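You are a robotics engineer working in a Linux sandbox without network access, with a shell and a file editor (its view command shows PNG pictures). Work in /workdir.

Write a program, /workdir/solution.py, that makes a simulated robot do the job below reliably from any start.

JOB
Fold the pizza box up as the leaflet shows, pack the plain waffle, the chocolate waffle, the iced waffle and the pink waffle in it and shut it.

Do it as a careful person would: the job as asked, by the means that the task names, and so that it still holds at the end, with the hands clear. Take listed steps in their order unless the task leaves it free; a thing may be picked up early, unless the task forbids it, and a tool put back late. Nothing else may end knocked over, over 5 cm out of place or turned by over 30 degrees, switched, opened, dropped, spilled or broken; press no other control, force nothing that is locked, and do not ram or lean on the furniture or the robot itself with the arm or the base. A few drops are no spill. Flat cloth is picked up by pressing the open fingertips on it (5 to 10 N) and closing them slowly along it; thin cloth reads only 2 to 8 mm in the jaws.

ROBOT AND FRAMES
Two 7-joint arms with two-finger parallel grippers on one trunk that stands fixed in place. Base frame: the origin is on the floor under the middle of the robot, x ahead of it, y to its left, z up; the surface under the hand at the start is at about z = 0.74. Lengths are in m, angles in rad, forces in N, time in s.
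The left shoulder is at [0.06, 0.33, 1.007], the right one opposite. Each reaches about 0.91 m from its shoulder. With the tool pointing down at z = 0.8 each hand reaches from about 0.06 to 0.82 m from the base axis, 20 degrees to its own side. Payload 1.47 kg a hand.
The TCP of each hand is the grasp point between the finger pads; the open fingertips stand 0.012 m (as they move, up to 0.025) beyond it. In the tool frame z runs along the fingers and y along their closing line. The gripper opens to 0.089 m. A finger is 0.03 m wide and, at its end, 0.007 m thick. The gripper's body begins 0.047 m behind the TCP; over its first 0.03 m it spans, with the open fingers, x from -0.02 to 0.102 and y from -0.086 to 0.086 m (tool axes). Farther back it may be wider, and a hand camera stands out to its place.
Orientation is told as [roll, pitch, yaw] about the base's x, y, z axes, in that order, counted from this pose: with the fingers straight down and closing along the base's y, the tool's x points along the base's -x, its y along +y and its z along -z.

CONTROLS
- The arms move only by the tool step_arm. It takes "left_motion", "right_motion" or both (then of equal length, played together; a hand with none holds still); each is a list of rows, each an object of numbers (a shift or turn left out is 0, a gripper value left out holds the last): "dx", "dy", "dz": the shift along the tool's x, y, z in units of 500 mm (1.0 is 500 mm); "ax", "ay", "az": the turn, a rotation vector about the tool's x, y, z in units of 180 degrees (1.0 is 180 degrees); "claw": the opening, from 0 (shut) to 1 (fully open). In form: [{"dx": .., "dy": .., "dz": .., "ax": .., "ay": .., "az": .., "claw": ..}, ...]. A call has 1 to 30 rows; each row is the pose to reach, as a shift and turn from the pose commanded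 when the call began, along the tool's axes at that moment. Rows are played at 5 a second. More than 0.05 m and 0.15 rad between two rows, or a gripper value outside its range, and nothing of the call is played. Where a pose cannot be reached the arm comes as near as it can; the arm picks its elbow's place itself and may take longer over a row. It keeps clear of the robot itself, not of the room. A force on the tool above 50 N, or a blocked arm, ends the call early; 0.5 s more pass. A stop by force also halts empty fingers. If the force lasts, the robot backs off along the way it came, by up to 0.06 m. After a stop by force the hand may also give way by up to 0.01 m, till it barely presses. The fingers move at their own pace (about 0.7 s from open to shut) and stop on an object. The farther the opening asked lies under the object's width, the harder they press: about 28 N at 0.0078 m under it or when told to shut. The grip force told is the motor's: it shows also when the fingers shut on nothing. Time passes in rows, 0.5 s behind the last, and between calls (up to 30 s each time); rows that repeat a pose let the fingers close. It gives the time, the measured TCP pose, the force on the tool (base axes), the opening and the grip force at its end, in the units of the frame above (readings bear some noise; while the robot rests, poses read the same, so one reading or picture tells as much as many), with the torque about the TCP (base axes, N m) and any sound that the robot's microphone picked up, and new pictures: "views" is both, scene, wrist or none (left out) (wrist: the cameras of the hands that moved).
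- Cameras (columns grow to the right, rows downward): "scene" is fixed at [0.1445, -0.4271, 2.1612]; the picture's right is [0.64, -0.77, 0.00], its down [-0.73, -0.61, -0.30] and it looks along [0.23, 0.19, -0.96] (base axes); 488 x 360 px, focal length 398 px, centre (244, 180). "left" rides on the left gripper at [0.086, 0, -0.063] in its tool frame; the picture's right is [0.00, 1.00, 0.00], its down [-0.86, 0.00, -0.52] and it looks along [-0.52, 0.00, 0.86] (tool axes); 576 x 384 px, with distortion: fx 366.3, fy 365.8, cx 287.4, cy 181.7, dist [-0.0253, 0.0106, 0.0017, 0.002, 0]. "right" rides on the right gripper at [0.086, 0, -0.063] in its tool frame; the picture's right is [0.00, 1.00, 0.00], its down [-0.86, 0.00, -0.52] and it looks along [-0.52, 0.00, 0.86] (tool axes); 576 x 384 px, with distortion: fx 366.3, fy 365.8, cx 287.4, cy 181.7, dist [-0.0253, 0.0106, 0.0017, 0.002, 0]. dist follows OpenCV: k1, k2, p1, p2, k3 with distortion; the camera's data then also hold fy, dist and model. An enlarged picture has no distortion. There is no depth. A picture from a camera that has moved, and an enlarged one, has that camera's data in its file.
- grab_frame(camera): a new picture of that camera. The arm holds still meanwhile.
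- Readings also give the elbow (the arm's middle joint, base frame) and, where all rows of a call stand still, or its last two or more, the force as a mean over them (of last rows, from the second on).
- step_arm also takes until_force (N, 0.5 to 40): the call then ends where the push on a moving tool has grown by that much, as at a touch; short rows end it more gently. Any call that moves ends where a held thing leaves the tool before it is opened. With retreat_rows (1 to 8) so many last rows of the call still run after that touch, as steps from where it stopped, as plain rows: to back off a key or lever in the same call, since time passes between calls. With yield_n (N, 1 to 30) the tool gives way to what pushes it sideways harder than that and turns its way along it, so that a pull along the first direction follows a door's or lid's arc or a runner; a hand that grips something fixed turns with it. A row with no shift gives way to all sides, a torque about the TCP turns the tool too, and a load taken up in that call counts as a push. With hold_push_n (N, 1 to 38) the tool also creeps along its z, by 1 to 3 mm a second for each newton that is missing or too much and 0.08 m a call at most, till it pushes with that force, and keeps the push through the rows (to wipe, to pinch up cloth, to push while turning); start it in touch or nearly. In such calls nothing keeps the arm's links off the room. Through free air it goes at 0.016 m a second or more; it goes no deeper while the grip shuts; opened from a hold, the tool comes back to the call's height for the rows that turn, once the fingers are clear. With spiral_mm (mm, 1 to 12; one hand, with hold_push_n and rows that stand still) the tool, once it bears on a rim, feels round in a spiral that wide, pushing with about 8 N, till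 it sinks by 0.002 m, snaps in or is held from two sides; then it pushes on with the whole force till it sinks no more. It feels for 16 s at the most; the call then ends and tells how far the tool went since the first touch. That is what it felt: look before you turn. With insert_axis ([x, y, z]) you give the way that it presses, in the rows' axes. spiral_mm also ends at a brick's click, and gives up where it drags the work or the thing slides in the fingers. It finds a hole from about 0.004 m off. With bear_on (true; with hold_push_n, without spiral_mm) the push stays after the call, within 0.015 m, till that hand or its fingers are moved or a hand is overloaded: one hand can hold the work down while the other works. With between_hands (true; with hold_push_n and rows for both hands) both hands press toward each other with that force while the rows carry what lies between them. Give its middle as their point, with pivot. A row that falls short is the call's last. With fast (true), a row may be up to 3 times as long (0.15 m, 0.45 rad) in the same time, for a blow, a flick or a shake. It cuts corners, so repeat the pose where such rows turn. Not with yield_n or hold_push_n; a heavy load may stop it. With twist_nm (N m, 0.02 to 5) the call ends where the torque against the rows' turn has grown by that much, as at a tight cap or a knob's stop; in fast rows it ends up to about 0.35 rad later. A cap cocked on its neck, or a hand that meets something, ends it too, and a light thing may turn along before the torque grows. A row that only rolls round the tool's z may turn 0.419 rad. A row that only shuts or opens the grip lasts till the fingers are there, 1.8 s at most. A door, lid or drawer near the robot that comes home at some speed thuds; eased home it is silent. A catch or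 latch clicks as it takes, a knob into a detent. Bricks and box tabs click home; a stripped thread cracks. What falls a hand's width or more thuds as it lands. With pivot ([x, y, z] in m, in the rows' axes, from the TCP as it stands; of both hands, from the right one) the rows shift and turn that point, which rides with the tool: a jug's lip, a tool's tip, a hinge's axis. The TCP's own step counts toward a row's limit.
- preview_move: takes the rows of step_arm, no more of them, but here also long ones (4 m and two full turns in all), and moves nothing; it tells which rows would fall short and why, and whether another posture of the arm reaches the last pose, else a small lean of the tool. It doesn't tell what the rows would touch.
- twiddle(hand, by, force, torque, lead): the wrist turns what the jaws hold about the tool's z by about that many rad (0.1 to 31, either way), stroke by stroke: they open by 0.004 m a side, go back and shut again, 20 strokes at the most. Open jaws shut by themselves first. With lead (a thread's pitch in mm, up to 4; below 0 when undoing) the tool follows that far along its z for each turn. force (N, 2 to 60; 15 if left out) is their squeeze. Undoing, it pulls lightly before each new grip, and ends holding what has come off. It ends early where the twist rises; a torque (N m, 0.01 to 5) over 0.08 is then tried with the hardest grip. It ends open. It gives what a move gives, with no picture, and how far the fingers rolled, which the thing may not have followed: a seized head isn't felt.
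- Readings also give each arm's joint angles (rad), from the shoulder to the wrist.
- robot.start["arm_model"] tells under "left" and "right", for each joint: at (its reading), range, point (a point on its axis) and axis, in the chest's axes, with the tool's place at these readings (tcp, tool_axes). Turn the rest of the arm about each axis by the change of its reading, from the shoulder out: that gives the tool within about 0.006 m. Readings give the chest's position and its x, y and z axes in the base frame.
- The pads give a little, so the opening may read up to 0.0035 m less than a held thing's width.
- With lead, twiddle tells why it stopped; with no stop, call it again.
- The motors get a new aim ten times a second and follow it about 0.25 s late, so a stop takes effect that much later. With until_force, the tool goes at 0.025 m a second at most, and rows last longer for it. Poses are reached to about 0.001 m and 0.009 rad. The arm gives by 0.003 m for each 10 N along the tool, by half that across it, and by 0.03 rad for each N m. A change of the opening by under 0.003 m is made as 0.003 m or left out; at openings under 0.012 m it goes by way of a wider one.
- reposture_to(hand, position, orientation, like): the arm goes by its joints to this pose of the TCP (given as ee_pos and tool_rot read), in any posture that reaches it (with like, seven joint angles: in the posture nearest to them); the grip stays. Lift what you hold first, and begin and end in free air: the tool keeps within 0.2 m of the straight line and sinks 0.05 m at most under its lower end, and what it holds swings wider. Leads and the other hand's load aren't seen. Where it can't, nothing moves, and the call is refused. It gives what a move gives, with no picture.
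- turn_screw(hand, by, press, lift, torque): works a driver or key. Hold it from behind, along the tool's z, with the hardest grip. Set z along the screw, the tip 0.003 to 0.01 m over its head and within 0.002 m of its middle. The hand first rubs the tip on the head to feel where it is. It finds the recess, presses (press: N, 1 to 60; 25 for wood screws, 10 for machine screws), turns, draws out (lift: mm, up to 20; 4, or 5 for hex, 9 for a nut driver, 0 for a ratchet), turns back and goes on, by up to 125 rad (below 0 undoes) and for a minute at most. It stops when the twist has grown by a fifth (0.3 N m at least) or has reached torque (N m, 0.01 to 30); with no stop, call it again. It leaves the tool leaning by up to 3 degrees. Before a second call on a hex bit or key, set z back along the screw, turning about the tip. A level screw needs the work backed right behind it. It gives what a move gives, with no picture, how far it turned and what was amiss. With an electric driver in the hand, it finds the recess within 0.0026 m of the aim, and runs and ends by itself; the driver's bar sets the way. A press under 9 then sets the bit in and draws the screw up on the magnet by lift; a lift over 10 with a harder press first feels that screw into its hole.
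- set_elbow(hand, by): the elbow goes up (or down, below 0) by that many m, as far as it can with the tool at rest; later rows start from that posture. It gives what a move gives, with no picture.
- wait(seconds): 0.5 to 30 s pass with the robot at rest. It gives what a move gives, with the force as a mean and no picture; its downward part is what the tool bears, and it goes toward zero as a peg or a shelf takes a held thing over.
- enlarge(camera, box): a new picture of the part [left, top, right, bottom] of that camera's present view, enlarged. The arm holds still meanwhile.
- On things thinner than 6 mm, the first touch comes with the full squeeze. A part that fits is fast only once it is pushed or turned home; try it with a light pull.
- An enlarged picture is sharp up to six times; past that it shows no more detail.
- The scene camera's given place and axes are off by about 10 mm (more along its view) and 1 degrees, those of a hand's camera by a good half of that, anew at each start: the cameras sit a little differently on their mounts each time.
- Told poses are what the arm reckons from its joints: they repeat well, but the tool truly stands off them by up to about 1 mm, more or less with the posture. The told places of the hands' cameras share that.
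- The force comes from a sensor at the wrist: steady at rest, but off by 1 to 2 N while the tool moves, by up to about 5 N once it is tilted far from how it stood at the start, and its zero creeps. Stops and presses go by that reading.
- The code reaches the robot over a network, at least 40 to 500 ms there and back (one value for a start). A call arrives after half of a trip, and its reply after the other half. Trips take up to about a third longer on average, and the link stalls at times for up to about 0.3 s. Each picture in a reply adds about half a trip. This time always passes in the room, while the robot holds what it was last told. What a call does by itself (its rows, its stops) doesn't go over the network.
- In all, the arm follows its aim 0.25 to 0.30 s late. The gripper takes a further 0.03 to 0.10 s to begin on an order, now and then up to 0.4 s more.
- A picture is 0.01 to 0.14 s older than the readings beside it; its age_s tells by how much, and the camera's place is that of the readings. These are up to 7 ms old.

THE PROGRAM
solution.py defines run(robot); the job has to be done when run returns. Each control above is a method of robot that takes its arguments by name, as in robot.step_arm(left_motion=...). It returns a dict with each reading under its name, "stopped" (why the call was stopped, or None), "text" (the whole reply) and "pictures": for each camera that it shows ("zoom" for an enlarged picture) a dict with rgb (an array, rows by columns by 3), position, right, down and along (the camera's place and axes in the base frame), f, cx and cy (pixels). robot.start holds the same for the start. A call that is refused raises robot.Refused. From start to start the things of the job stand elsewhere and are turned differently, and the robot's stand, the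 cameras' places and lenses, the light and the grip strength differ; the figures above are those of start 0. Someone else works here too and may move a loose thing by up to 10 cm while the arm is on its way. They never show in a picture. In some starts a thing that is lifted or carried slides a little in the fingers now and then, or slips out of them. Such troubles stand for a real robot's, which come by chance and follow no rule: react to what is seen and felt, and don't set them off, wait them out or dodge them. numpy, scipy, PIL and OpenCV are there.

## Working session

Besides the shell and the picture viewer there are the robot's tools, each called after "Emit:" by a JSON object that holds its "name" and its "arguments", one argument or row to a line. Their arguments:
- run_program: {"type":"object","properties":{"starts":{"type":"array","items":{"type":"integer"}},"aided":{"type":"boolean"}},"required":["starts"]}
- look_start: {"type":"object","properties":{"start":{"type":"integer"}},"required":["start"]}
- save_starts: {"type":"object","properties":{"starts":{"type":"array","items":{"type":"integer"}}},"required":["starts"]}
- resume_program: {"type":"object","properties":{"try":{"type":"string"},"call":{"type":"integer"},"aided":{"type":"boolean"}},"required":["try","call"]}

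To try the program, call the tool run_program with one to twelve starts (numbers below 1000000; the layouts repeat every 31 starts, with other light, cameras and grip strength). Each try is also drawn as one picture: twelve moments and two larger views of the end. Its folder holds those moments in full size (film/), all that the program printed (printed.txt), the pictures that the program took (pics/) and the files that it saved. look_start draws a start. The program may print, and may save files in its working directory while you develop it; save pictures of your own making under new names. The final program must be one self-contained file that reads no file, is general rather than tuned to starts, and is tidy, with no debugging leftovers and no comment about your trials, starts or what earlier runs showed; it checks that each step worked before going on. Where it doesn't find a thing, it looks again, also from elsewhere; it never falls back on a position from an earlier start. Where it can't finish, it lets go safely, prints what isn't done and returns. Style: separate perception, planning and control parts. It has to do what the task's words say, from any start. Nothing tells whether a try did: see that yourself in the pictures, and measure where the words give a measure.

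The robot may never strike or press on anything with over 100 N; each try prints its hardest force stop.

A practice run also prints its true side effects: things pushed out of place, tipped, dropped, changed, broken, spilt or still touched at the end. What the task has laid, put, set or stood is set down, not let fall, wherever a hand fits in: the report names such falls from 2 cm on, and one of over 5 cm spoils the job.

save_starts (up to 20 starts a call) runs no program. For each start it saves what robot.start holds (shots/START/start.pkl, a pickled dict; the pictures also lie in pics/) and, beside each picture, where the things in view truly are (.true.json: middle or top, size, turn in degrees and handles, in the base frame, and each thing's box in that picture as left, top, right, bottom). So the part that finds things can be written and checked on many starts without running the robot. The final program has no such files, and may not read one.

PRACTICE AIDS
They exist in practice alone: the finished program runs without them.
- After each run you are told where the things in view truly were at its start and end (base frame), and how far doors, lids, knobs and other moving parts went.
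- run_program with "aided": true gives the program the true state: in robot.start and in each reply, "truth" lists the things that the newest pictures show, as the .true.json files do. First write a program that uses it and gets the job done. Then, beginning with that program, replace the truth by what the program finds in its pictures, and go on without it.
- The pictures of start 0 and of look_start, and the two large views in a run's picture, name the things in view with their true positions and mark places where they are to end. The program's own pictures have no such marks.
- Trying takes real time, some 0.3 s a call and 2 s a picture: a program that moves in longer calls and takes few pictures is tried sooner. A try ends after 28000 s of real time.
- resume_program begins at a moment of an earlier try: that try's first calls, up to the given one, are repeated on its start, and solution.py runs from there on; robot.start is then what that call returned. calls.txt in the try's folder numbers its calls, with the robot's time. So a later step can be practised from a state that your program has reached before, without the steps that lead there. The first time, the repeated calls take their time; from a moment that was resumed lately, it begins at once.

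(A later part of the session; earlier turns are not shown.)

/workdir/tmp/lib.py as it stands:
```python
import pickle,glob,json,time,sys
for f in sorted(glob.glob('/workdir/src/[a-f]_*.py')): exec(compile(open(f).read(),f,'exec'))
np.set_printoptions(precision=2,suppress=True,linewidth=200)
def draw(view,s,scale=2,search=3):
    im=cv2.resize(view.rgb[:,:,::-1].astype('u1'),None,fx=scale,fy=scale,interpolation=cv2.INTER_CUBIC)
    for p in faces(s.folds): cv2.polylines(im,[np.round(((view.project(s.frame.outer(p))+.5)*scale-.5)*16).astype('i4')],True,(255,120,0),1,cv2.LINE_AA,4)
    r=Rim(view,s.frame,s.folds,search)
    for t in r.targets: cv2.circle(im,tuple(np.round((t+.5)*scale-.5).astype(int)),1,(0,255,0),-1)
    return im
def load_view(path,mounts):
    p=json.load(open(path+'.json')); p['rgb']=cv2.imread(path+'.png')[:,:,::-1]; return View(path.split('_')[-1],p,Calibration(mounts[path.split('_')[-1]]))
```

```bash
cd /workdir && cat src/c_perception.py
```

```text
# ====================================================================== perception

@dataclass
class Calibration:
    """What is known of a camera: its mounting error (a shift and a turn in its own axes), and how it shows the wood."""
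    mount: np.ndarray = field(default_factory=lambda: np.zeros(6))
    wood_colour: np.ndarray = field(default_factory=lambda: vec(164, 84, 62))


class View:
    """A picture and its camera."""
    # Against the table's wood, as logarithms: green over red, blue over green, brightness.
    TINTS = {"wood": (0, 0, 0), "plain": (0.24, -0.58, 0.03), "chocolate": (0.2, -0.03, -0.84),
             "iced": (0.57, 0.12, 0.67), "pink": (0.12, 0.23, 0.35), "board": (0.52, 0.14, -0.23),
             "card": (0.4, -0.22, 0.41), "finger": (0.55, 0.2, -1.2)}

    def __init__(self, camera, picture, calibration):
        self.camera, self.calibration = camera, calibration
        self.rgb = np.asarray(picture["rgb"], np.float32)
        self.told_place = np.array(picture["position"]) * 1000
        axes = np.column_stack([picture[key] for key in ("right", "down", "along")])
        self.told_axes = Rotation.from_matrix(axes).as_matrix()
        self.focal = vec(picture["f"], picture.get("fy", picture["f"]))
        self.centre = vec(picture["cx"], picture["cy"]) - 0.5
        self.lens = picture.get("dist", np.zeros(5))
        red, green, blue = np.moveaxis(cv2.GaussianBlur(self.rgb, (0, 0), 0.8) + 1, 2, 0)
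        self.wood = (green < 0.62 * red) & (green > 0.25 * red) & (blue > 0.55 * green) & (blue < green) & (red > 40)
        self.card = ((green > 0.63 * red) & (green < 0.93 * red) & (blue > 0.42 * green) & (blue < 0.76 * green)
                     & (red > 55))
        self.dark = np.maximum(red, green) < 55
        if self.wood.mean() > 0.15:
            calibration.wood_colour = np.median(self.rgb[self.wood], axis=0)
        self.wood_colour = calibration.wood_colour

    def levelled(self, tilt):
        """The same picture, taken as if the world were turned so that what has that tilt lay level."""
        view = copy(self)
        view.told_place, view.told_axes = tilt.inner(self.told_place), tilt.turn.T @ self.told_axes
        return view

    def project(self, points, mount=None):
        """The pixels of points in the robot's frame; far outside the picture for those out of sight."""
        mount = self.calibration.mount if mount is None else mount
        seen = ((points - self.told_place) @ self.told_axes - mount[:3]) @ turn_by(mount[3:])
        depth = np.maximum(seen[..., 2], 1.0)
        x, y = np.clip(seen[..., 0] / depth, -3, 3), np.clip(seen[..., 1] / depth, -3, 3)
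        k1, k2, p1, p2, k3 = self.lens
        square = np.minimum(x * x + y * y, 1.5)
        radial = 1 + square * (k1 + square * (k2 + square * k3))
        bent = np.stack([x * radial + 2 * p1 * x * y + p2 * (square + 2 * x * x),
                         y * radial + 2 * p2 * x * y + p1 * (square + 2 * y * y)], axis=-1)
        return bent * self.focal + self.centre

    def inside(self, pixels, margin=0):
        size = vec(*self.rgb.shape[1::-1])
        return np.all((pixels >= margin) & (pixels <= size - 1 - margin), axis=-1)

    @staticmethod
    def sample(image, pixels):
        """The image's values at an array of pixels (rows, columns, 2); zero outside."""
        return cv2.remap(image.astype(np.float32), pixels.astype(np.float32), None, cv2.INTER_LINEAR)

    def silhouette(self, polygons):
        """The pixels that the polygons cover."""
        mask = np.zeros(self.rgb.shape[:2], np.uint8)
        for polygon in polygons:
            cv2.fillPoly(mask, [np.round(self.project(polygon) * 16).astype(np.int32)], 1, shift=4)
        return mask

    def cardness(self):
        """A mix of the colours that is zero on the wood and on grey, and grows with the share of card."""
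        weights = np.cross(self.wood_colour, np.ones(3))
        return self.rgb @ (weights / weights[1]).astype(np.float32)

    def nearest_tint(self, colours, names):
        """For each colour, the number of the name whose tint is most like it."""
        red, green, blue = np.moveaxis(np.log((colours + 8) / (self.wood_colour + 8)), -1, 0)
        tint = np.stack([green - red, blue - green, (red + green + blue) / 3], axis=-1)
        return np.argmin([np.linalg.norm((tint - self.TINTS[name]) * (1, 1, 0.35), axis=-1) for name in names], axis=0)

    def tints(self, grid, height):
        """For each known tint, the cells of a level plane that show it."""
        pixels = self.project(grid.points(height))
        colours = cv2.GaussianBlur(self.sample(cv2.GaussianBlur(self.rgb, (0, 0), 1), pixels), (0, 0), 3 / grid.cell)
        nearest = self.nearest_tint(colours, self.TINTS)
        return {name: (nearest == i) & self.inside(pixels) for i, name in enumerate(self.TINTS)}

    def relief(self, grid, height):
        """The fine light and shade on a level plane, scaled to its own contrast."""
        def blurred(image, width):
            return cv2.GaussianBlur(image, (0, 0), width / grid.cell)

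        level = np.log(self.sample(self.rgb.mean(axis=2), self.project(grid.points(height))) + 8)
        detail = blurred(level, 1) - blurred(level, 5)
        return detail / np.sqrt(blurred(detail ** 2, 5) + 0.03 ** 2)


@dataclass(frozen=True)
class Grid:
    """Square cells on a level plane: rows along x, columns along y."""
    x: float
    y: float
    rows: int
    columns: int
    cell: float

    @classmethod
    def around(cls, point, reach, cell):
        count = int(2 * reach / cell) + 1
        return cls(point[0] - reach, point[1] - reach, count, count, cell)

    def points(self, height=0.0):
        rows, columns = np.mgrid[:self.rows, :self.columns]
        heights = np.full(rows.shape, TABLE_Z + height)
        return np.dstack([self.x + rows * self.cell, self.y + columns * self.cell, heights])

    def index(self, points):
        return (points[..., :2] - (self.x, self.y)) / self.cell

    def lookup(self, image, points):
        rows, columns = np.moveaxis(np.round(self.index(points)).astype(int), -1, 0)
        return image[np.clip(rows, 0, self.rows - 1), np.clip(columns, 0, self.columns - 1)]

    def mask(self, polygons):
        """The cells that the polygons cover, seen from above."""
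        mask = np.zeros((self.rows, self.columns), np.uint8)
        for polygon in polygons:
            cv2.fillPoly(mask, [np.round(self.index(polygon)[:, ::-1] * 16).astype(np.int32)], 1, shift=4)
        return mask


TABLE_GRID = Grid(100.0, -950.0, 276, 426, 4.0)


def best_match(grid, layers, pattern, reach, turns, within=np.inf):
    """The frame in which the stamps `pattern(grid, frame)` agree best with the layers, and the share that agrees.

    With `within`, only frames that near to the grid's middle count.
    """
    stamp_grid = Grid.around(ZERO, round(reach / grid.cell) * grid.cell, grid.cell)
    cells = grid.points()
    allowed = np.linalg.norm(cells - cells.mean(axis=(0, 1)), axis=2) <= within
    best = (-np.inf, None)
    for turn in turns:
        stamps = np.array(pattern(stamp_grid, Frame(0, 0, turn)), np.float32)
        score = sum(cv2.filter2D(layer.astype(np.float32), -1, stamp, borderType=cv2.BORDER_CONSTANT)
                    for layer, stamp in zip(layers, stamps))
        score = np.where(allowed, score / stamps.clip(0).sum(), -np.inf)
        place = np.unravel_index(np.argmax(score), score.shape)
        if score[place] > best[0]:
            best = (score[place], Frame(*cells[place][:2], turn))
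    return best[1], best[0]


def search_box(views, folds, turn):
    """Roughly where the box is, from the patch that it covers on the table, if it is turned by about `turn`."""
    evidence = np.zeros((TABLE_GRID.rows, TABLE_GRID.columns), np.float32)
    for view in views:
        pixels = view.project(TABLE_GRID.points())
        evidence += view.sample(view.card, pixels) - view.sample(view.wood, pixels)
    polygons = faces(folds)

    def pattern(grid, frame):
        mask = grid.mask([frame.outer(polygon) for polygon in polygons])
        return [1.7 * mask - 0.7 * ndimage.binary_dilation(mask, iterations=10)]

    return best_match(TABLE_GRID, [np.clip(evidence, -1, 1)], pattern, 460, turn + np.arange(-48, 49, 4))[0]


class Rim:
    """Points of the box's outline in one view, and where the picture shows them."""
    SAMPLES = {name: along_outline(panel.outline, 5.0) for name, panel in PANELS.items()}

    def __init__(self, view, frame, folds, search):
        self.view = view
        placed = placements(folds)
        mask = view.silhouette([frame.outer(polygon) for polygon in faces(folds)])
        found = [self._outer_points(name, frame, placed[name], mask, side) for name in PANELS for side in (1, -1)]
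        self.names, self.flat, pixels, self.normals = (np.concatenate(part) for part in zip(*found))
        self.expected = self.names
        shift, clear = self._edges(pixels, search) if len(pixels) else (np.zeros(0), np.zeros(0, bool))
        self.targets = (pixels + self.normals * shift[:, None])[clear]
        self.names, self.flat, self.normals = self.names[clear], self.flat[clear], self.normals[clear]

    def _outer_points(self, name, frame, placement, mask, side):
        """The points of a panel's outline that have nothing of the box beside them, with their pixels and normals."""
        def shown(flat):
            return self.view.project(frame.outer(flat @ placement[0].T + placement[1]))

        points, directions = self.SAMPLES[name]
        under, over = at_height(points, 0), at_height(points, CARD)
        tangents = shown(at_height(points + directions, CARD)) - shown(over)
        normals = side * tangents[:, ::-1] * (1, -1) / (np.linalg.norm(tangents, axis=1, keepdims=True) + 1e-9)
        flat = np.where((((shown(over) - shown(under)) * normals).sum(axis=1) > 0)[:, None], over, under)
        pixels = shown(flat)
        covered = self.view.sample(mask, pixels[:, None] + normals[:, None] * vec(-3, 1.8, 5)[:, None])
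        keep = (covered[:, 0] > 0.9) & (covered[:, 1] < 0.4) & (covered[:, 2] < 0.1) & self.view.inside(pixels, 8)
        return np.full(keep.sum(), name, object), flat[keep], pixels[keep], normals[keep]

    def _edges(self, pixels, search):
        """How far along each normal the card ends, and whether that edge is clear to see."""
        view, gap = self.view, 6
        offsets = np.arange(-search - gap / 2, search + gap / 2 + 0.1, 0.5)
        path = pixels[:, None] + self.normals[:, None] * offsets[:, None]
        level = view.sample(view.cardness(), path)
        card = view.sample(view.card, path)
        backdrop = view.sample(~view.card & ~view.dark, path)
        inner, outer = level[:, :-2 * gap], level[:, 2 * gap:]
        clear = (card[:, :-2 * gap] > 0.5) & (backdrop[:, 2 * gap:] > 0.5) & (inner > 1.8 * outer)
        slope = level[:, gap - 2:-gap - 2] - level[:, gap + 2:2 - gap]
        best = np.argmax(slope * clear * (1 - 0.3 * np.abs(offsets[gap:-gap]) / search), axis=1)
        rows = np.arange(len(pixels))
        window = level[rows[:, None], best[:, None] + np.arange(2 * gap + 1)]
        share = np.clip((window - window[:, -1:]) / np.maximum(window[:, :1] - window[:, -1:], 1e-3), 0, 1)
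        return offsets[best] + 0.5 * (share.sum(axis=1) - 0.5), clear[rows, best]

    def misses(self, frame, placed, mount):
        """By how many pixels each point misses its edge, for a box that stands and is folded so."""
        points = np.empty_like(self.flat)
        for name in set(self.names):
            own = self.names == name
            points[own] = self.flat[own] @ placed[name][0].T + placed[name][1]
        return ((self.view.project(frame.outer(points), mount) - self.targets) * self.normals).sum(axis=1)


@dataclass(frozen=True)
class Sighting:
    """Where the box stands, how it is folded, and how well that fits the pictures."""
    frame: Frame
    folds: dict
    agreement: float = 0.0


def fit_box(views, frame, folds, loose=(), cameras=(), searches=(14, 7, 3, 2)):
    """Fits the box's outline to the views: its frame, the `loose` creases and the mounts of `cameras`."""
    calibrations, expected = {view.camera: view.calibration for view in views}, dict(folds)
    spread = np.r_[50, 50, 10, np.full(len(loose), 8.0), np.tile(vec(6, 6, 8, 0.7, 0.7, 0.7), len(cameras))]
    prior = np.r_[frame.x, frame.y, frame.turn, [expected.get(name, 0.0) for name in loose], np.zeros(6 * len(cameras))]
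    values = np.r_[prior[:3 + len(loose)], np.ravel([calibrations[camera].mount for camera in cameras])]

    def unpack(values):
        mounts = dict(zip(cameras, values[3 + len(loose):].reshape(-1, 6)))
        return Frame(*values[:3]), {**expected, **dict(zip(loose, values[3:]))}, mounts

    def misses(values):
        frame, folds, mounts = unpack(values)
        placed = placements(folds)
        return np.concatenate([rim.misses(frame, placed, mounts.get(rim.view.camera)) for rim in rims])

    for search in searches:
        frame, folds, _ = unpack(values)
        rims = [Rim(view, frame, folds, search) for view in views]
        for _ in range(4):
            miss = misses(values)
            slopes = np.column_stack([(misses(values + step) - miss) * 1e3 for step in np.diag(spread * 1e-3)])
            weights = 0.25 / (1 + (miss / (0.25 * search)) ** 2) ** 2
            normal = slopes.T @ (slopes * weights[:, None]) + np.eye(len(values))
            values = values - spread * np.linalg.solve(normal, slopes.T @ (weights * miss) + (values - prior) / spread)
        for camera, mount in unpack(values)[2].items():
            calibrations[camera].mount = mount
    agreement = (np.abs(misses(values)) < 1.2).sum() / max(150, sum(len(rim.expected) for rim in rims))
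    return Sighting(*unpack(values)[:2], agreement)


def likeliest(views, sightings):
    """The sighting whose outline takes in the most card and the least else; the earlier one, if in doubt."""
    worth = {"card": 1.0, "plain": 1.0, "chocolate": 0.0, "finger": 0.0, "board": -0.3, "iced": -0.5, "pink": -0.5,
             "wood": -1.0}
    weights = [vec(*worth.values())[view.nearest_tint(cv2.GaussianBlur(view.rgb, (0, 0), 1), worth)] * ~view.dark
               for view in views]

    def score(seen):
        polygons = [seen.frame.outer(polygon) for polygon in faces(seen.folds)]
        return sum((view.silhouette(polygons) * weight).sum() for view, weight in zip(views, weights))

    return sightings[int(np.argmax([score(seen) - 3 * rank for rank, seen in enumerate(sightings)]))]


def rib_stamp(grid, frame):
    """The light and shade of a waffle's top."""
    places = frame.inner(grid.points())[..., :2]
    on_top = np.all(np.abs(places) < vec(WAFFLE_WIDTH, WAFFLE_LENGTH) / 2 - 1, axis=2)
    return -np.cos(2 * np.pi * places / POCKET_PITCH).sum(axis=2) * on_top


def waffle_masks(name, grid, frame):
    """The cells of a waffle's coated part, of its bare end and of a ring around it."""
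    whole, end, around = (grid.mask([frame.outer(rectangle(*size))]).astype(float) for size in (
        (WAFFLE_WIDTH, WAFFLE_LENGTH), (WAFFLE_WIDTH, 18, 30), (WAFFLE_WIDTH + 24, WAFFLE_LENGTH + 24)))
    bare = whole * end * (name != "plain")
    return whole - bare, bare, around - whole


def coat(name, tints):
    """The cells that may show that waffle's coat; chocolate in the shade looks grey."""
    return tints[name] | (tints["board"] | tints["finger"]) & (name == "chocolate")


@dataclass(frozen=True)
class Waffle:
    """Where a waffle lies, how high over the table, how it is tilted from there, and the view that showed it."""
    frame: Frame
    floor: float
    tilt: Tilt = LEVEL
    view: View = None


def in_sight(view, points, box):
    """Which points lie in the picture, and not behind a wall of the box."""
    def in_box(points):
        return np.abs(box.inner(points)[..., :2] + (0, 3)).max(axis=-1) < 100

    eye, heights = view.told_place, points[..., 2:]
    at_rim = points + (eye - points) * (TABLE_Z + WALL + 2 - heights).clip(0) / (eye[2] - heights)
    return view.inside(view.project(points)) & (in_box(at_rim) == in_box(points))


def on_ribs(view, frame, height, turns):
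    """The frame nearby that lies best on the ribs."""
    grid = Grid.around(frame.origin, 62, 1.0)
    return best_match(grid, [view.relief(grid, height)], lambda grid, frame: [rib_stamp(grid, frame)],
                      48, frame.turn + turns, within=7)[0]


def on_pockets(view, frame, height, box):
    """Shifts the frame by whole pockets to where it has one at every place, and no gap for a row.

    Also gives how clearly those show, the share of them that is in sight, and the colour of the middle rows.
    """
    def means(values):
        return values.reshape(5, 8, 9, 8, -1).mean(axis=(1, 3))

    def fit(window):
        weakest_row, weakest_column = crosswise[window].mean(axis=0).min(), clearness[window].mean(axis=1).min()
        return clearness[window].mean() + weakest_row + 0.25 * weakest_column

    phases = np.moveaxis(np.mgrid[-20:20, -36:36] + 0.5, 0, 2) / 8
    points = frame.outer(phases * POCKET_PITCH @ np.eye(2, 3) + UP * height)
    colours = view.sample(cv2.GaussianBlur(view.rgb, (0, 0), 0.8), view.project(points))
    depths = means(-np.log(colours.mean(axis=2, keepdims=True) + 8) * np.cos(2 * np.pi * phases))
    shown = means(in_sight(view, points, box))
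    ribs = np.where(shown > 0.7, np.clip(depths / 0.06, 0, 1), 0.6)
    crosswise, clearness = ribs[..., 0], ribs.min(axis=2)
    best = max((np.s_[u:u + 3, v:v + 5] for u in range(3) for v in range(5)), key=fit)
    shift = vec(best[0].start - 1, best[1].start - 2) * POCKET_PITCH
    colour = means(colours)[best][:, 1:4].mean(axis=(0, 1))
    return frame.place(Frame(*shift, 0)), clearness[best].mean(), shown[best].mean(), colour


def match_waffle(view, name, near, reach, box, height, others=()):
    """Where within `reach` of `near` the view is most like that waffle's top, leaving out the frames of `others`.

    The result tells how much so, the frame, and whether wood surrounds it.
    """
    def pattern(grid, frame):
        coated, bare, ring = waffle_masks(name, grid, frame)
        return [coated, -bare - 0.6 * ring, bare, -coated - bare, rib_stamp(grid, frame)]

    grid = Grid.around(near, reach + 60, 2.0)
    taken = grid.mask([frame.outer(rectangle(WAFFLE_WIDTH, WAFFLE_LENGTH)) for frame in others])
    shown = in_sight(view, grid.points(height), box) & (taken == 0)
    tints = {key: cells & shown for key, cells in view.tints(grid, height - 3).items()}
    ground = (tints["wood"] | tints["card"] | tints["board"]) & ~coat(name, tints)
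    layers = [coat(name, tints), tints[name], tints["plain"], ground, view.relief(grid, height) * shown]
    frame, likeness = best_match(grid, layers, pattern, 66, range(0, 180 if name == "plain" else 360, 5))
    ring = waffle_masks(name, grid, frame)[2] > 0
    return likeness, frame, tints["wood"][ring].sum() > tints["board"][ring].sum()


def find_waffle(view, name, near, reach, box, floor=None):
    """The waffle, if the view shows all of it lying level within `reach` of `near`, with its colour and pockets."""
    _, frame, on_table = match_waffle(view, name, near, reach, box, WAFFLE_HEIGHT + (CARD if floor is None else floor))
    if floor is None:
        floor = CARD if np.abs(box.inner(frame.origin)).max() < HALF_WIDTH else 0.0 if on_table else BOARD_HEIGHT
    height = floor + WAFFLE_HEIGHT
    frame, clearness, share, colour = on_pockets(view, on_ribs(view, frame, height, np.arange(-6, 6.1, 2)), height, box)
    if clearness < 0.38 or share < 0.85 or WAFFLES[view.nearest_tint(colour, WAFFLES)] != name:
        return None
    return Waffle(on_ribs(view, frame, height, np.arange(-2, 2.1, 1)), floor, view=view)


def find_leaning(views, name, near):
    """The waffle close to `near`, however it leans: on the plane where the views agree best on its ribs and colour."""
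    @cache
    def pattern(grid, frame):
        return [grid.mask([frame.outer(rectangle(WAFFLE_WIDTH, WAFFLE_LENGTH))]), 3 * rib_stamp(grid, frame)]

    def layers(view, grid, height):
        tints = view.tints(grid, height)
        return np.array([coat(name, tints) + 0.5 * (name != "plain") * tints["plain"], view.relief(grid, height)])

    def trial(middle, slope, turns, reach):
        tilt, height = Tilt(middle, turn_by((*slope, 0))), middle[2] - TABLE_Z
        grid = Grid.around(middle, reach + 48, 2.0)
        levelled = [view.levelled(tilt) for view in views]
        weights = [max(unit(view.told_place - middle)[2] - 0.3, 0) for view in levelled]
        merged = sum(weight * layers(view, grid, height) for view, weight in zip(levelled, weights))
        frame, likeness = best_match(grid, merged / (sum(weights) + 0.1), pattern, 48, turns, within=reach)
        return likeness, tilt.outer(frame.outer(UP * height)), slope, frame.turn

    def best(middle, heights, slopes, turns, reach):
        trials = (trial(middle + UP * height, slope, turns, reach) for height in heights for slope in slopes)
        return max(trials, key=lambda found: found[0])

    def refined(found):
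        for size in (6, 4, 2):
            _, middle, slope, turn = found
            found = best(middle, (0, -0.7 * size, 0.7 * size), slope + size * steps[sizes < 1.5],
                         turn + np.arange(-4, 5, 2), 8)
        return found

    views = [view for view in views if view.inside(view.project(near), 30)]
    if len(views) < 2:
        return None
    steps = np.array(list(itertools.product(range(-4, 5), repeat=2)))
    sizes = np.linalg.norm(steps, axis=1)
    rough = [best(vec(*near[:2], TABLE_Z), [height], 14 * steps[sizes < 4.2], range(0, 180, 6), 36)
             for height in range(22, 63, 8)]
    likeness, top, slope, turn = max(map(refined, rough), key=lambda found: found[0])
    if likeness < 0.75:
        return None
    return Waffle(Frame(*top[:2], turn), top[2] - TABLE_Z - WAFFLE_HEIGHT, Tilt(top, turn_by((*slope, 0))))


def drift(waffle, view):
    """How far along its length the waffle has gone between the view that it was found in and this one."""
    def strip(view, reach):
        u, v = np.mgrid[-18:19, -reach:reach + 1]
        pixels = view.project(waffle.frame.outer(np.dstack([u, v, np.full(u.shape, waffle.floor + WAFFLE_HEIGHT)])))
        level = np.log(view.sample(cv2.GaussianBlur(view.rgb, (0, 0), 1.5), pixels) + 8)
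        grey = level.mean(axis=2)
        shade_and_colour = np.dstack([grey - cv2.GaussianBlur(grey, (0, 0), 8), 1.5 * (level - grey[..., None])])
        return shade_and_colour, view.inside(pixels).all(axis=0)

    def likeness(shift):
        part = slice(shift + 40, shift + 141)
        both = shown_before & shown_now[part]
        if both.sum() < 35:
            return -1.0
        a, b = (values - values.mean(axis=(0, 1)) for values in (before[:, both], now[:, part][:, both]))
        return (a * b).sum() / (np.linalg.norm(a) * np.linalg.norm(b) + 1e-9)

    (before, shown_before), (now, shown_now) = strip(waffle.view, 50), strip(view.levelled(waffle.tilt), 90)
    return max(sorted(range(-40, 41), key=abs), key=likeness)


class Room:
    """The table and what else stands on it, as signed distances on TABLE_GRID."""

    def __init__(self, views, box):
        grid = TABLE_GRID
        ahead = grid.points()[..., 0]
        wood, top = np.zeros((2, *ahead.shape), bool)
        for view in views:
            shown = (view.sample(view.wood, view.project(grid.points())) > 0.5) & ~view.tints(grid, 0)["board"]
            shown = ndimage.binary_opening(shown, iterations=2)
            may_be_table_front = (view.told_place[0] < ahead) & (ahead < 470)
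            wood, top = wood | shown, top | shown & ~may_be_table_front
        blank = grid.mask([box.frame.outer(polygon) for polygon in faces(box.folds)])
        blank = ndimage.binary_dilation(blank, iterations=2)
        parts, _ = ndimage.label(wood | blank)
        wood &= parts == grid.lookup(parts, box.frame.origin)
        cells = grid.points()[wood & top][:, :2].astype(np.float32)
        table = grid.mask([cv2.convexHull(cells)[:, 0]]) > 0
        self.right_end = float(cells[:, 1].min())
        self.within_table = -self._distance(table)
        self.board = self.search_board(views, grid)
        self.from_board = self._distance(grid.mask([self.board.outer(rectangle(BOARD_WIDTH, BOARD_LENGTH))]) > 0)
        patches, _ = ndimage.label(ndimage.binary_opening(
            table & ~wood & ~blank & (self.from_board > 22) & (ahead > cells[:, 0].min() + 150), iterations=4))
        tall = (patches > 0) & (np.bincount(patches.ravel())[patches] > (120 / grid.cell) ** 2)
        self.from_stand = self._distance(np.maximum.accumulate(tall, axis=0))

    @staticmethod
    def search_board(views, grid):
        """The waffles' board: a dark grey rectangle with wood around it."""
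        tints = [view.tints(grid, BOARD_HEIGHT) for view in views]
        grey, wood = (np.clip(sum(tint[name].astype(int) - tint[other] for tint in tints), 0, 1)
                      for name, other in (("board", "wood"), ("wood", "board")))

        def pattern(grid, frame):
            outlines = (rectangle(BOARD_WIDTH + more, BOARD_LENGTH + more) for more in (-40, 0, 40))
            inner, whole, around = (grid.mask([frame.outer(outline)]).astype(float) for outline in outlines)
            return [2 * whole - inner - around, around - 2 * whole]

        return best_match(grid, [grey, wood], pattern, 192, range(0, 180, 4))[0]

    def clearance(self, points):
        """How far each point stays from the board with its waffles, the leaning stand and the table's right end."""
        height = points[..., 2] - TABLE_Z
        return np.minimum.reduce([np.maximum(TABLE_GRID.lookup(self.from_board, points), height - 30) - 8,
                                  TABLE_GRID.lookup(self.from_stand, points) + 0.45 * height - 15,
                                  points[..., 1] - self.right_end - 15])

    @staticmethod
    def _distance(mask):
        """The distance of each cell from the mask, negative within it."""
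        if not mask.any():
            return np.full(mask.shape, 1000.0)
        return (ndimage.distance_transform_edt(~mask) - ndimage.distance_transform_edt(mask)) * TABLE_GRID.cell
```

```bash
cd /workdir && sed -n 1,16p runs/107_start1234/log.txt | cut -c1-200; awk '$1>=36 && $1<=52' runs/107_start1234/joints.txt | sed 's/\[[-0-9., ]*\] gap/gap/g' | cut -c1-170; cat tmp/sum.py; cat tmp/ends.py; cat mk.sh
```

```text
   #23 jump
   #31 jump
  #35 fit scene+right [ 638.9 -134.7  -16.2] agr 0.90 err [-0.1  0.3 -0.2]
== 0 call 35 t=54 
  slide [ 638.9 -134.7  -16.2] [ 521. -120.   14.] two
  #40 press left 14 -> 14.5 dz -0.2 [-0.6  0.7 14.9]
  #44 press right 14 -> 14.7 dz 1.3 [ 0.2 -0.7 14.5]
  #52 fit right [ 519.1 -121.8   13.4] agr 0.04 err [-90.5 -16.1  22.4]
  #53 fit right [ 610.8 -119.9   -9. ] agr 0.94 err [-0.2  0.  -0. ]
  #55 fit right [ 610.6 -120.2   -9. ] agr 0.84 err [-0.4 -0.2 -0. ]
  #59 press left 28 -> 27.8 dz -0.7 [-0.  -0.  27.4]
  #60 fit right [ 610.6 -119.8   -9. ] agr 0.75 err [-0.4  0.1 -0. ]
  play near side form 0 margin [20.]
    #63 [-20.  -0.   4.] [-18.  -0.   4.] [11.  1. 27.] [ 0.4 -0.1  0. ] 
    edge -1.3
    #64 [-19.  -0.   9.] [-17.  -1.  10.] [11.  1. 27.] [1.4 0.1 0. ] nS=47
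36 step_arm 70 | [657, -72, 835] gap 0.0 sq 16.2 F [0, 0, 0] | [575, -354, 836] gap 0.0 sq 11.2 F [0, 0, 0]
37 step_arm 74 | [657, -72, 772] gap 0.0 sq 16.7 F [0, 0, 0] | [575, -354, 836] gap 0.0 sq 11.6 F [0, 0, 0]
38 step_arm 76 | [657, -72, 765] gap 0.0 sq 16.2 F [-1, 0, 9] | [575, -354, 836] gap 0.0 sq 12.4 F [0, 0, 0]
39 step_arm 77 | [657, -72, 765] gap 0.0 sq 15.8 F [0, 0, 14] | [575, -354, 836] gap 0.0 sq 12.1 F [0, 0, 0]
40 step_arm 78 | [657, -72, 765] gap 0.0 sq 15.9 F [-1, 1, 15] | [575, -354, 836] gap 0.0 sq 12.1 F [0, 0, 0]
41 step_arm 81 | [657, -72, 765] gap 0.0 sq 15.7 F [-1, 1, 15] | [574, -354, 773] gap 0.0 sq 12.5 F [0, 0, 0]
42 step_arm 83 | [657, -72, 765] gap 0.0 sq 16.1 F [0, 0, 15] | [575, -354, 767] gap 0.0 sq 12.7 F [1, 0, 8]
43 step_arm 84 | [657, -72, 765] gap 0.0 sq 16.2 F [0, 0, 14] | [575, -354, 767] gap 0.0 sq 11.9 F [0, 0, 13]
44 step_arm 85 | [657, -72, 765] gap 0.0 sq 15.6 F [0, 0, 14] | [575, -354, 767] gap 0.0 sq 11.8 F [0, -1, 15]
45 step_arm 86 | [657, -72, 765] gap 0.0 sq 16.1 F [0, 0, 14] | [575, -354, 767] gap 0.0 sq 12.3 F [0, -1, 14]
46 step_arm 91 | [508, -54, 766] gap 0.0 sq 16.4 F [5, 1, 13] | [576, -344, 767] gap 0.0 sq 12.2 F [-1, -2, 15]
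47 step_arm 92 | [508, -54, 766] gap 0.0 sq 15.6 F [5, 1, 13] | [576, -344, 767] gap 0.0 sq 11.4 F [-1, -2, 16]
48 step_arm 93 | [505, -57, 772] gap 0.0 sq 16.4 F [0, 0, 0] | [576, -342, 773] gap 0.0 sq 11.8 F [0, 0, 0]
49 step_arm 94 | [505, -56, 842] gap 0.0 sq 15.8 F [0, 0, 0] | [576, -342, 842] gap 0.0 sq 11.8 F [0, 0, 0]
50 step_arm 98 | [552, 464, 1106] gap 0.0 sq 15.9 F [0, 0, 0] | [576, -342, 842] gap 0.0 sq 11.8 F [0, 0, 0]
51 step_arm 101 | [552, 463, 1105] gap 0.0 sq 16.3 F [0, -1, 0] | [500, -248, 1024] gap 0.0 sq 12.0 F [0, 0, 0]
import sys,re,glob,os
for r in sorted(glob.glob(f'/workdir/runs/{sys.argv[1]}_*')):
    L=open(r+'/log.txt').read(); n=int(r.split('start')[-1])
    slides=re.findall(r'slide .*\] (two|press|pinch \w+)',L); took=[t for t in re.findall(r'took (.*) (True|False)',L)]
    last={}
    for m in re.finditer(r'spot (\w+) \[[^\]]*\] (\S+) in box \[([^\]]*)\]',L): last[m[1]]=(m[2],[round(float(x)) for x in m[3].split()])
    print(n,'L%d'%(n%31),'first',took[0][0] if took else None,'|',' '.join(s.replace('pinch ','')[0] for s in slides),'| failed',[t[0] for t in took if t[1]=='False'],'| edge',re.findall(r'edge (\S+)',L),'drift',re.findall(r'drift (\S+)',L),'jumps',L.count('jump'))
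    print('     ',[v[1] if v[0]=='3.0' else v for v in last.values()],re.findall(r'opening (.*)',L)[1:], 'min agr',min(map(float,re.findall(r'agr (\S+) err [^\n]*\]\n',L.split('== 13')[0])),default=0), [l[:70] for l in re.findall(r'!! (.*)',L)][:4], L.count('left the tool'), 'TB' if 'Traceback' in L else '')
import sys,glob,cv2,numpy as np
ims=[]
for r in sorted(glob.glob(f'/workdir/runs/{sys.argv[1]}_*')):
    f=sorted(glob.glob(r+'/film/*')); 
    if len(sys.argv)>2: print(f)
    im=cv2.resize(cv2.imread(f[-1]),(480,360),interpolation=cv2.INTER_AREA); cv2.putText(im,r.split('_')[-1],(5,350),0,0.7,(0,255,255),2); ims.append(im)
while len(ims)%4: ims.append(ims[0]*0)
cv2.imwrite('/workdir/tmp/a.png',np.vstack([np.hstack(ims[i:i+4]) for i in range(0,len(ims),4)]))
#!/bin/bash
cd /workdir; cat "$@" > solution.py; python3 -m py_compile solution.py
```

```bash
cd /workdir && cp -r src tmp/src_1720 && ./mk.sh src/[a-f]_*.py && wc -l solution.py && grep -n "open(\|pickle\|truth\|SPY" solution.py; python3 tmp/plan2.py 1 2>&1 | tail -20 | cut -c1-200
```

```text
2234 solution.py
Traceback (most recent call last):
  File "/workdir/tmp/plan2.py", line 13, in <module>
    t0=time.time(); r=room(i); f=Frame(*L[i]['box']); As=[Arranger(r,[*o,PACKING,SHUTTING]) for o in ORDERS]; A=min(As,key=lambda a:a.outlook(f)); t=f'{time.time()-t0:.0f}s {[round(float(a.outlook(f))
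                      ~~~~^^^
  File "/workdir/tmp/plan2.py", line 7, in room
    l=L[i]; r=Room.__new__(Room); r.place_board(board_of(l['T']))
                                  ^^^^^^^^^^^^^
AttributeError: 'Room' object has no attribute 'place_board'. Did you mean: 'search_board'?
```

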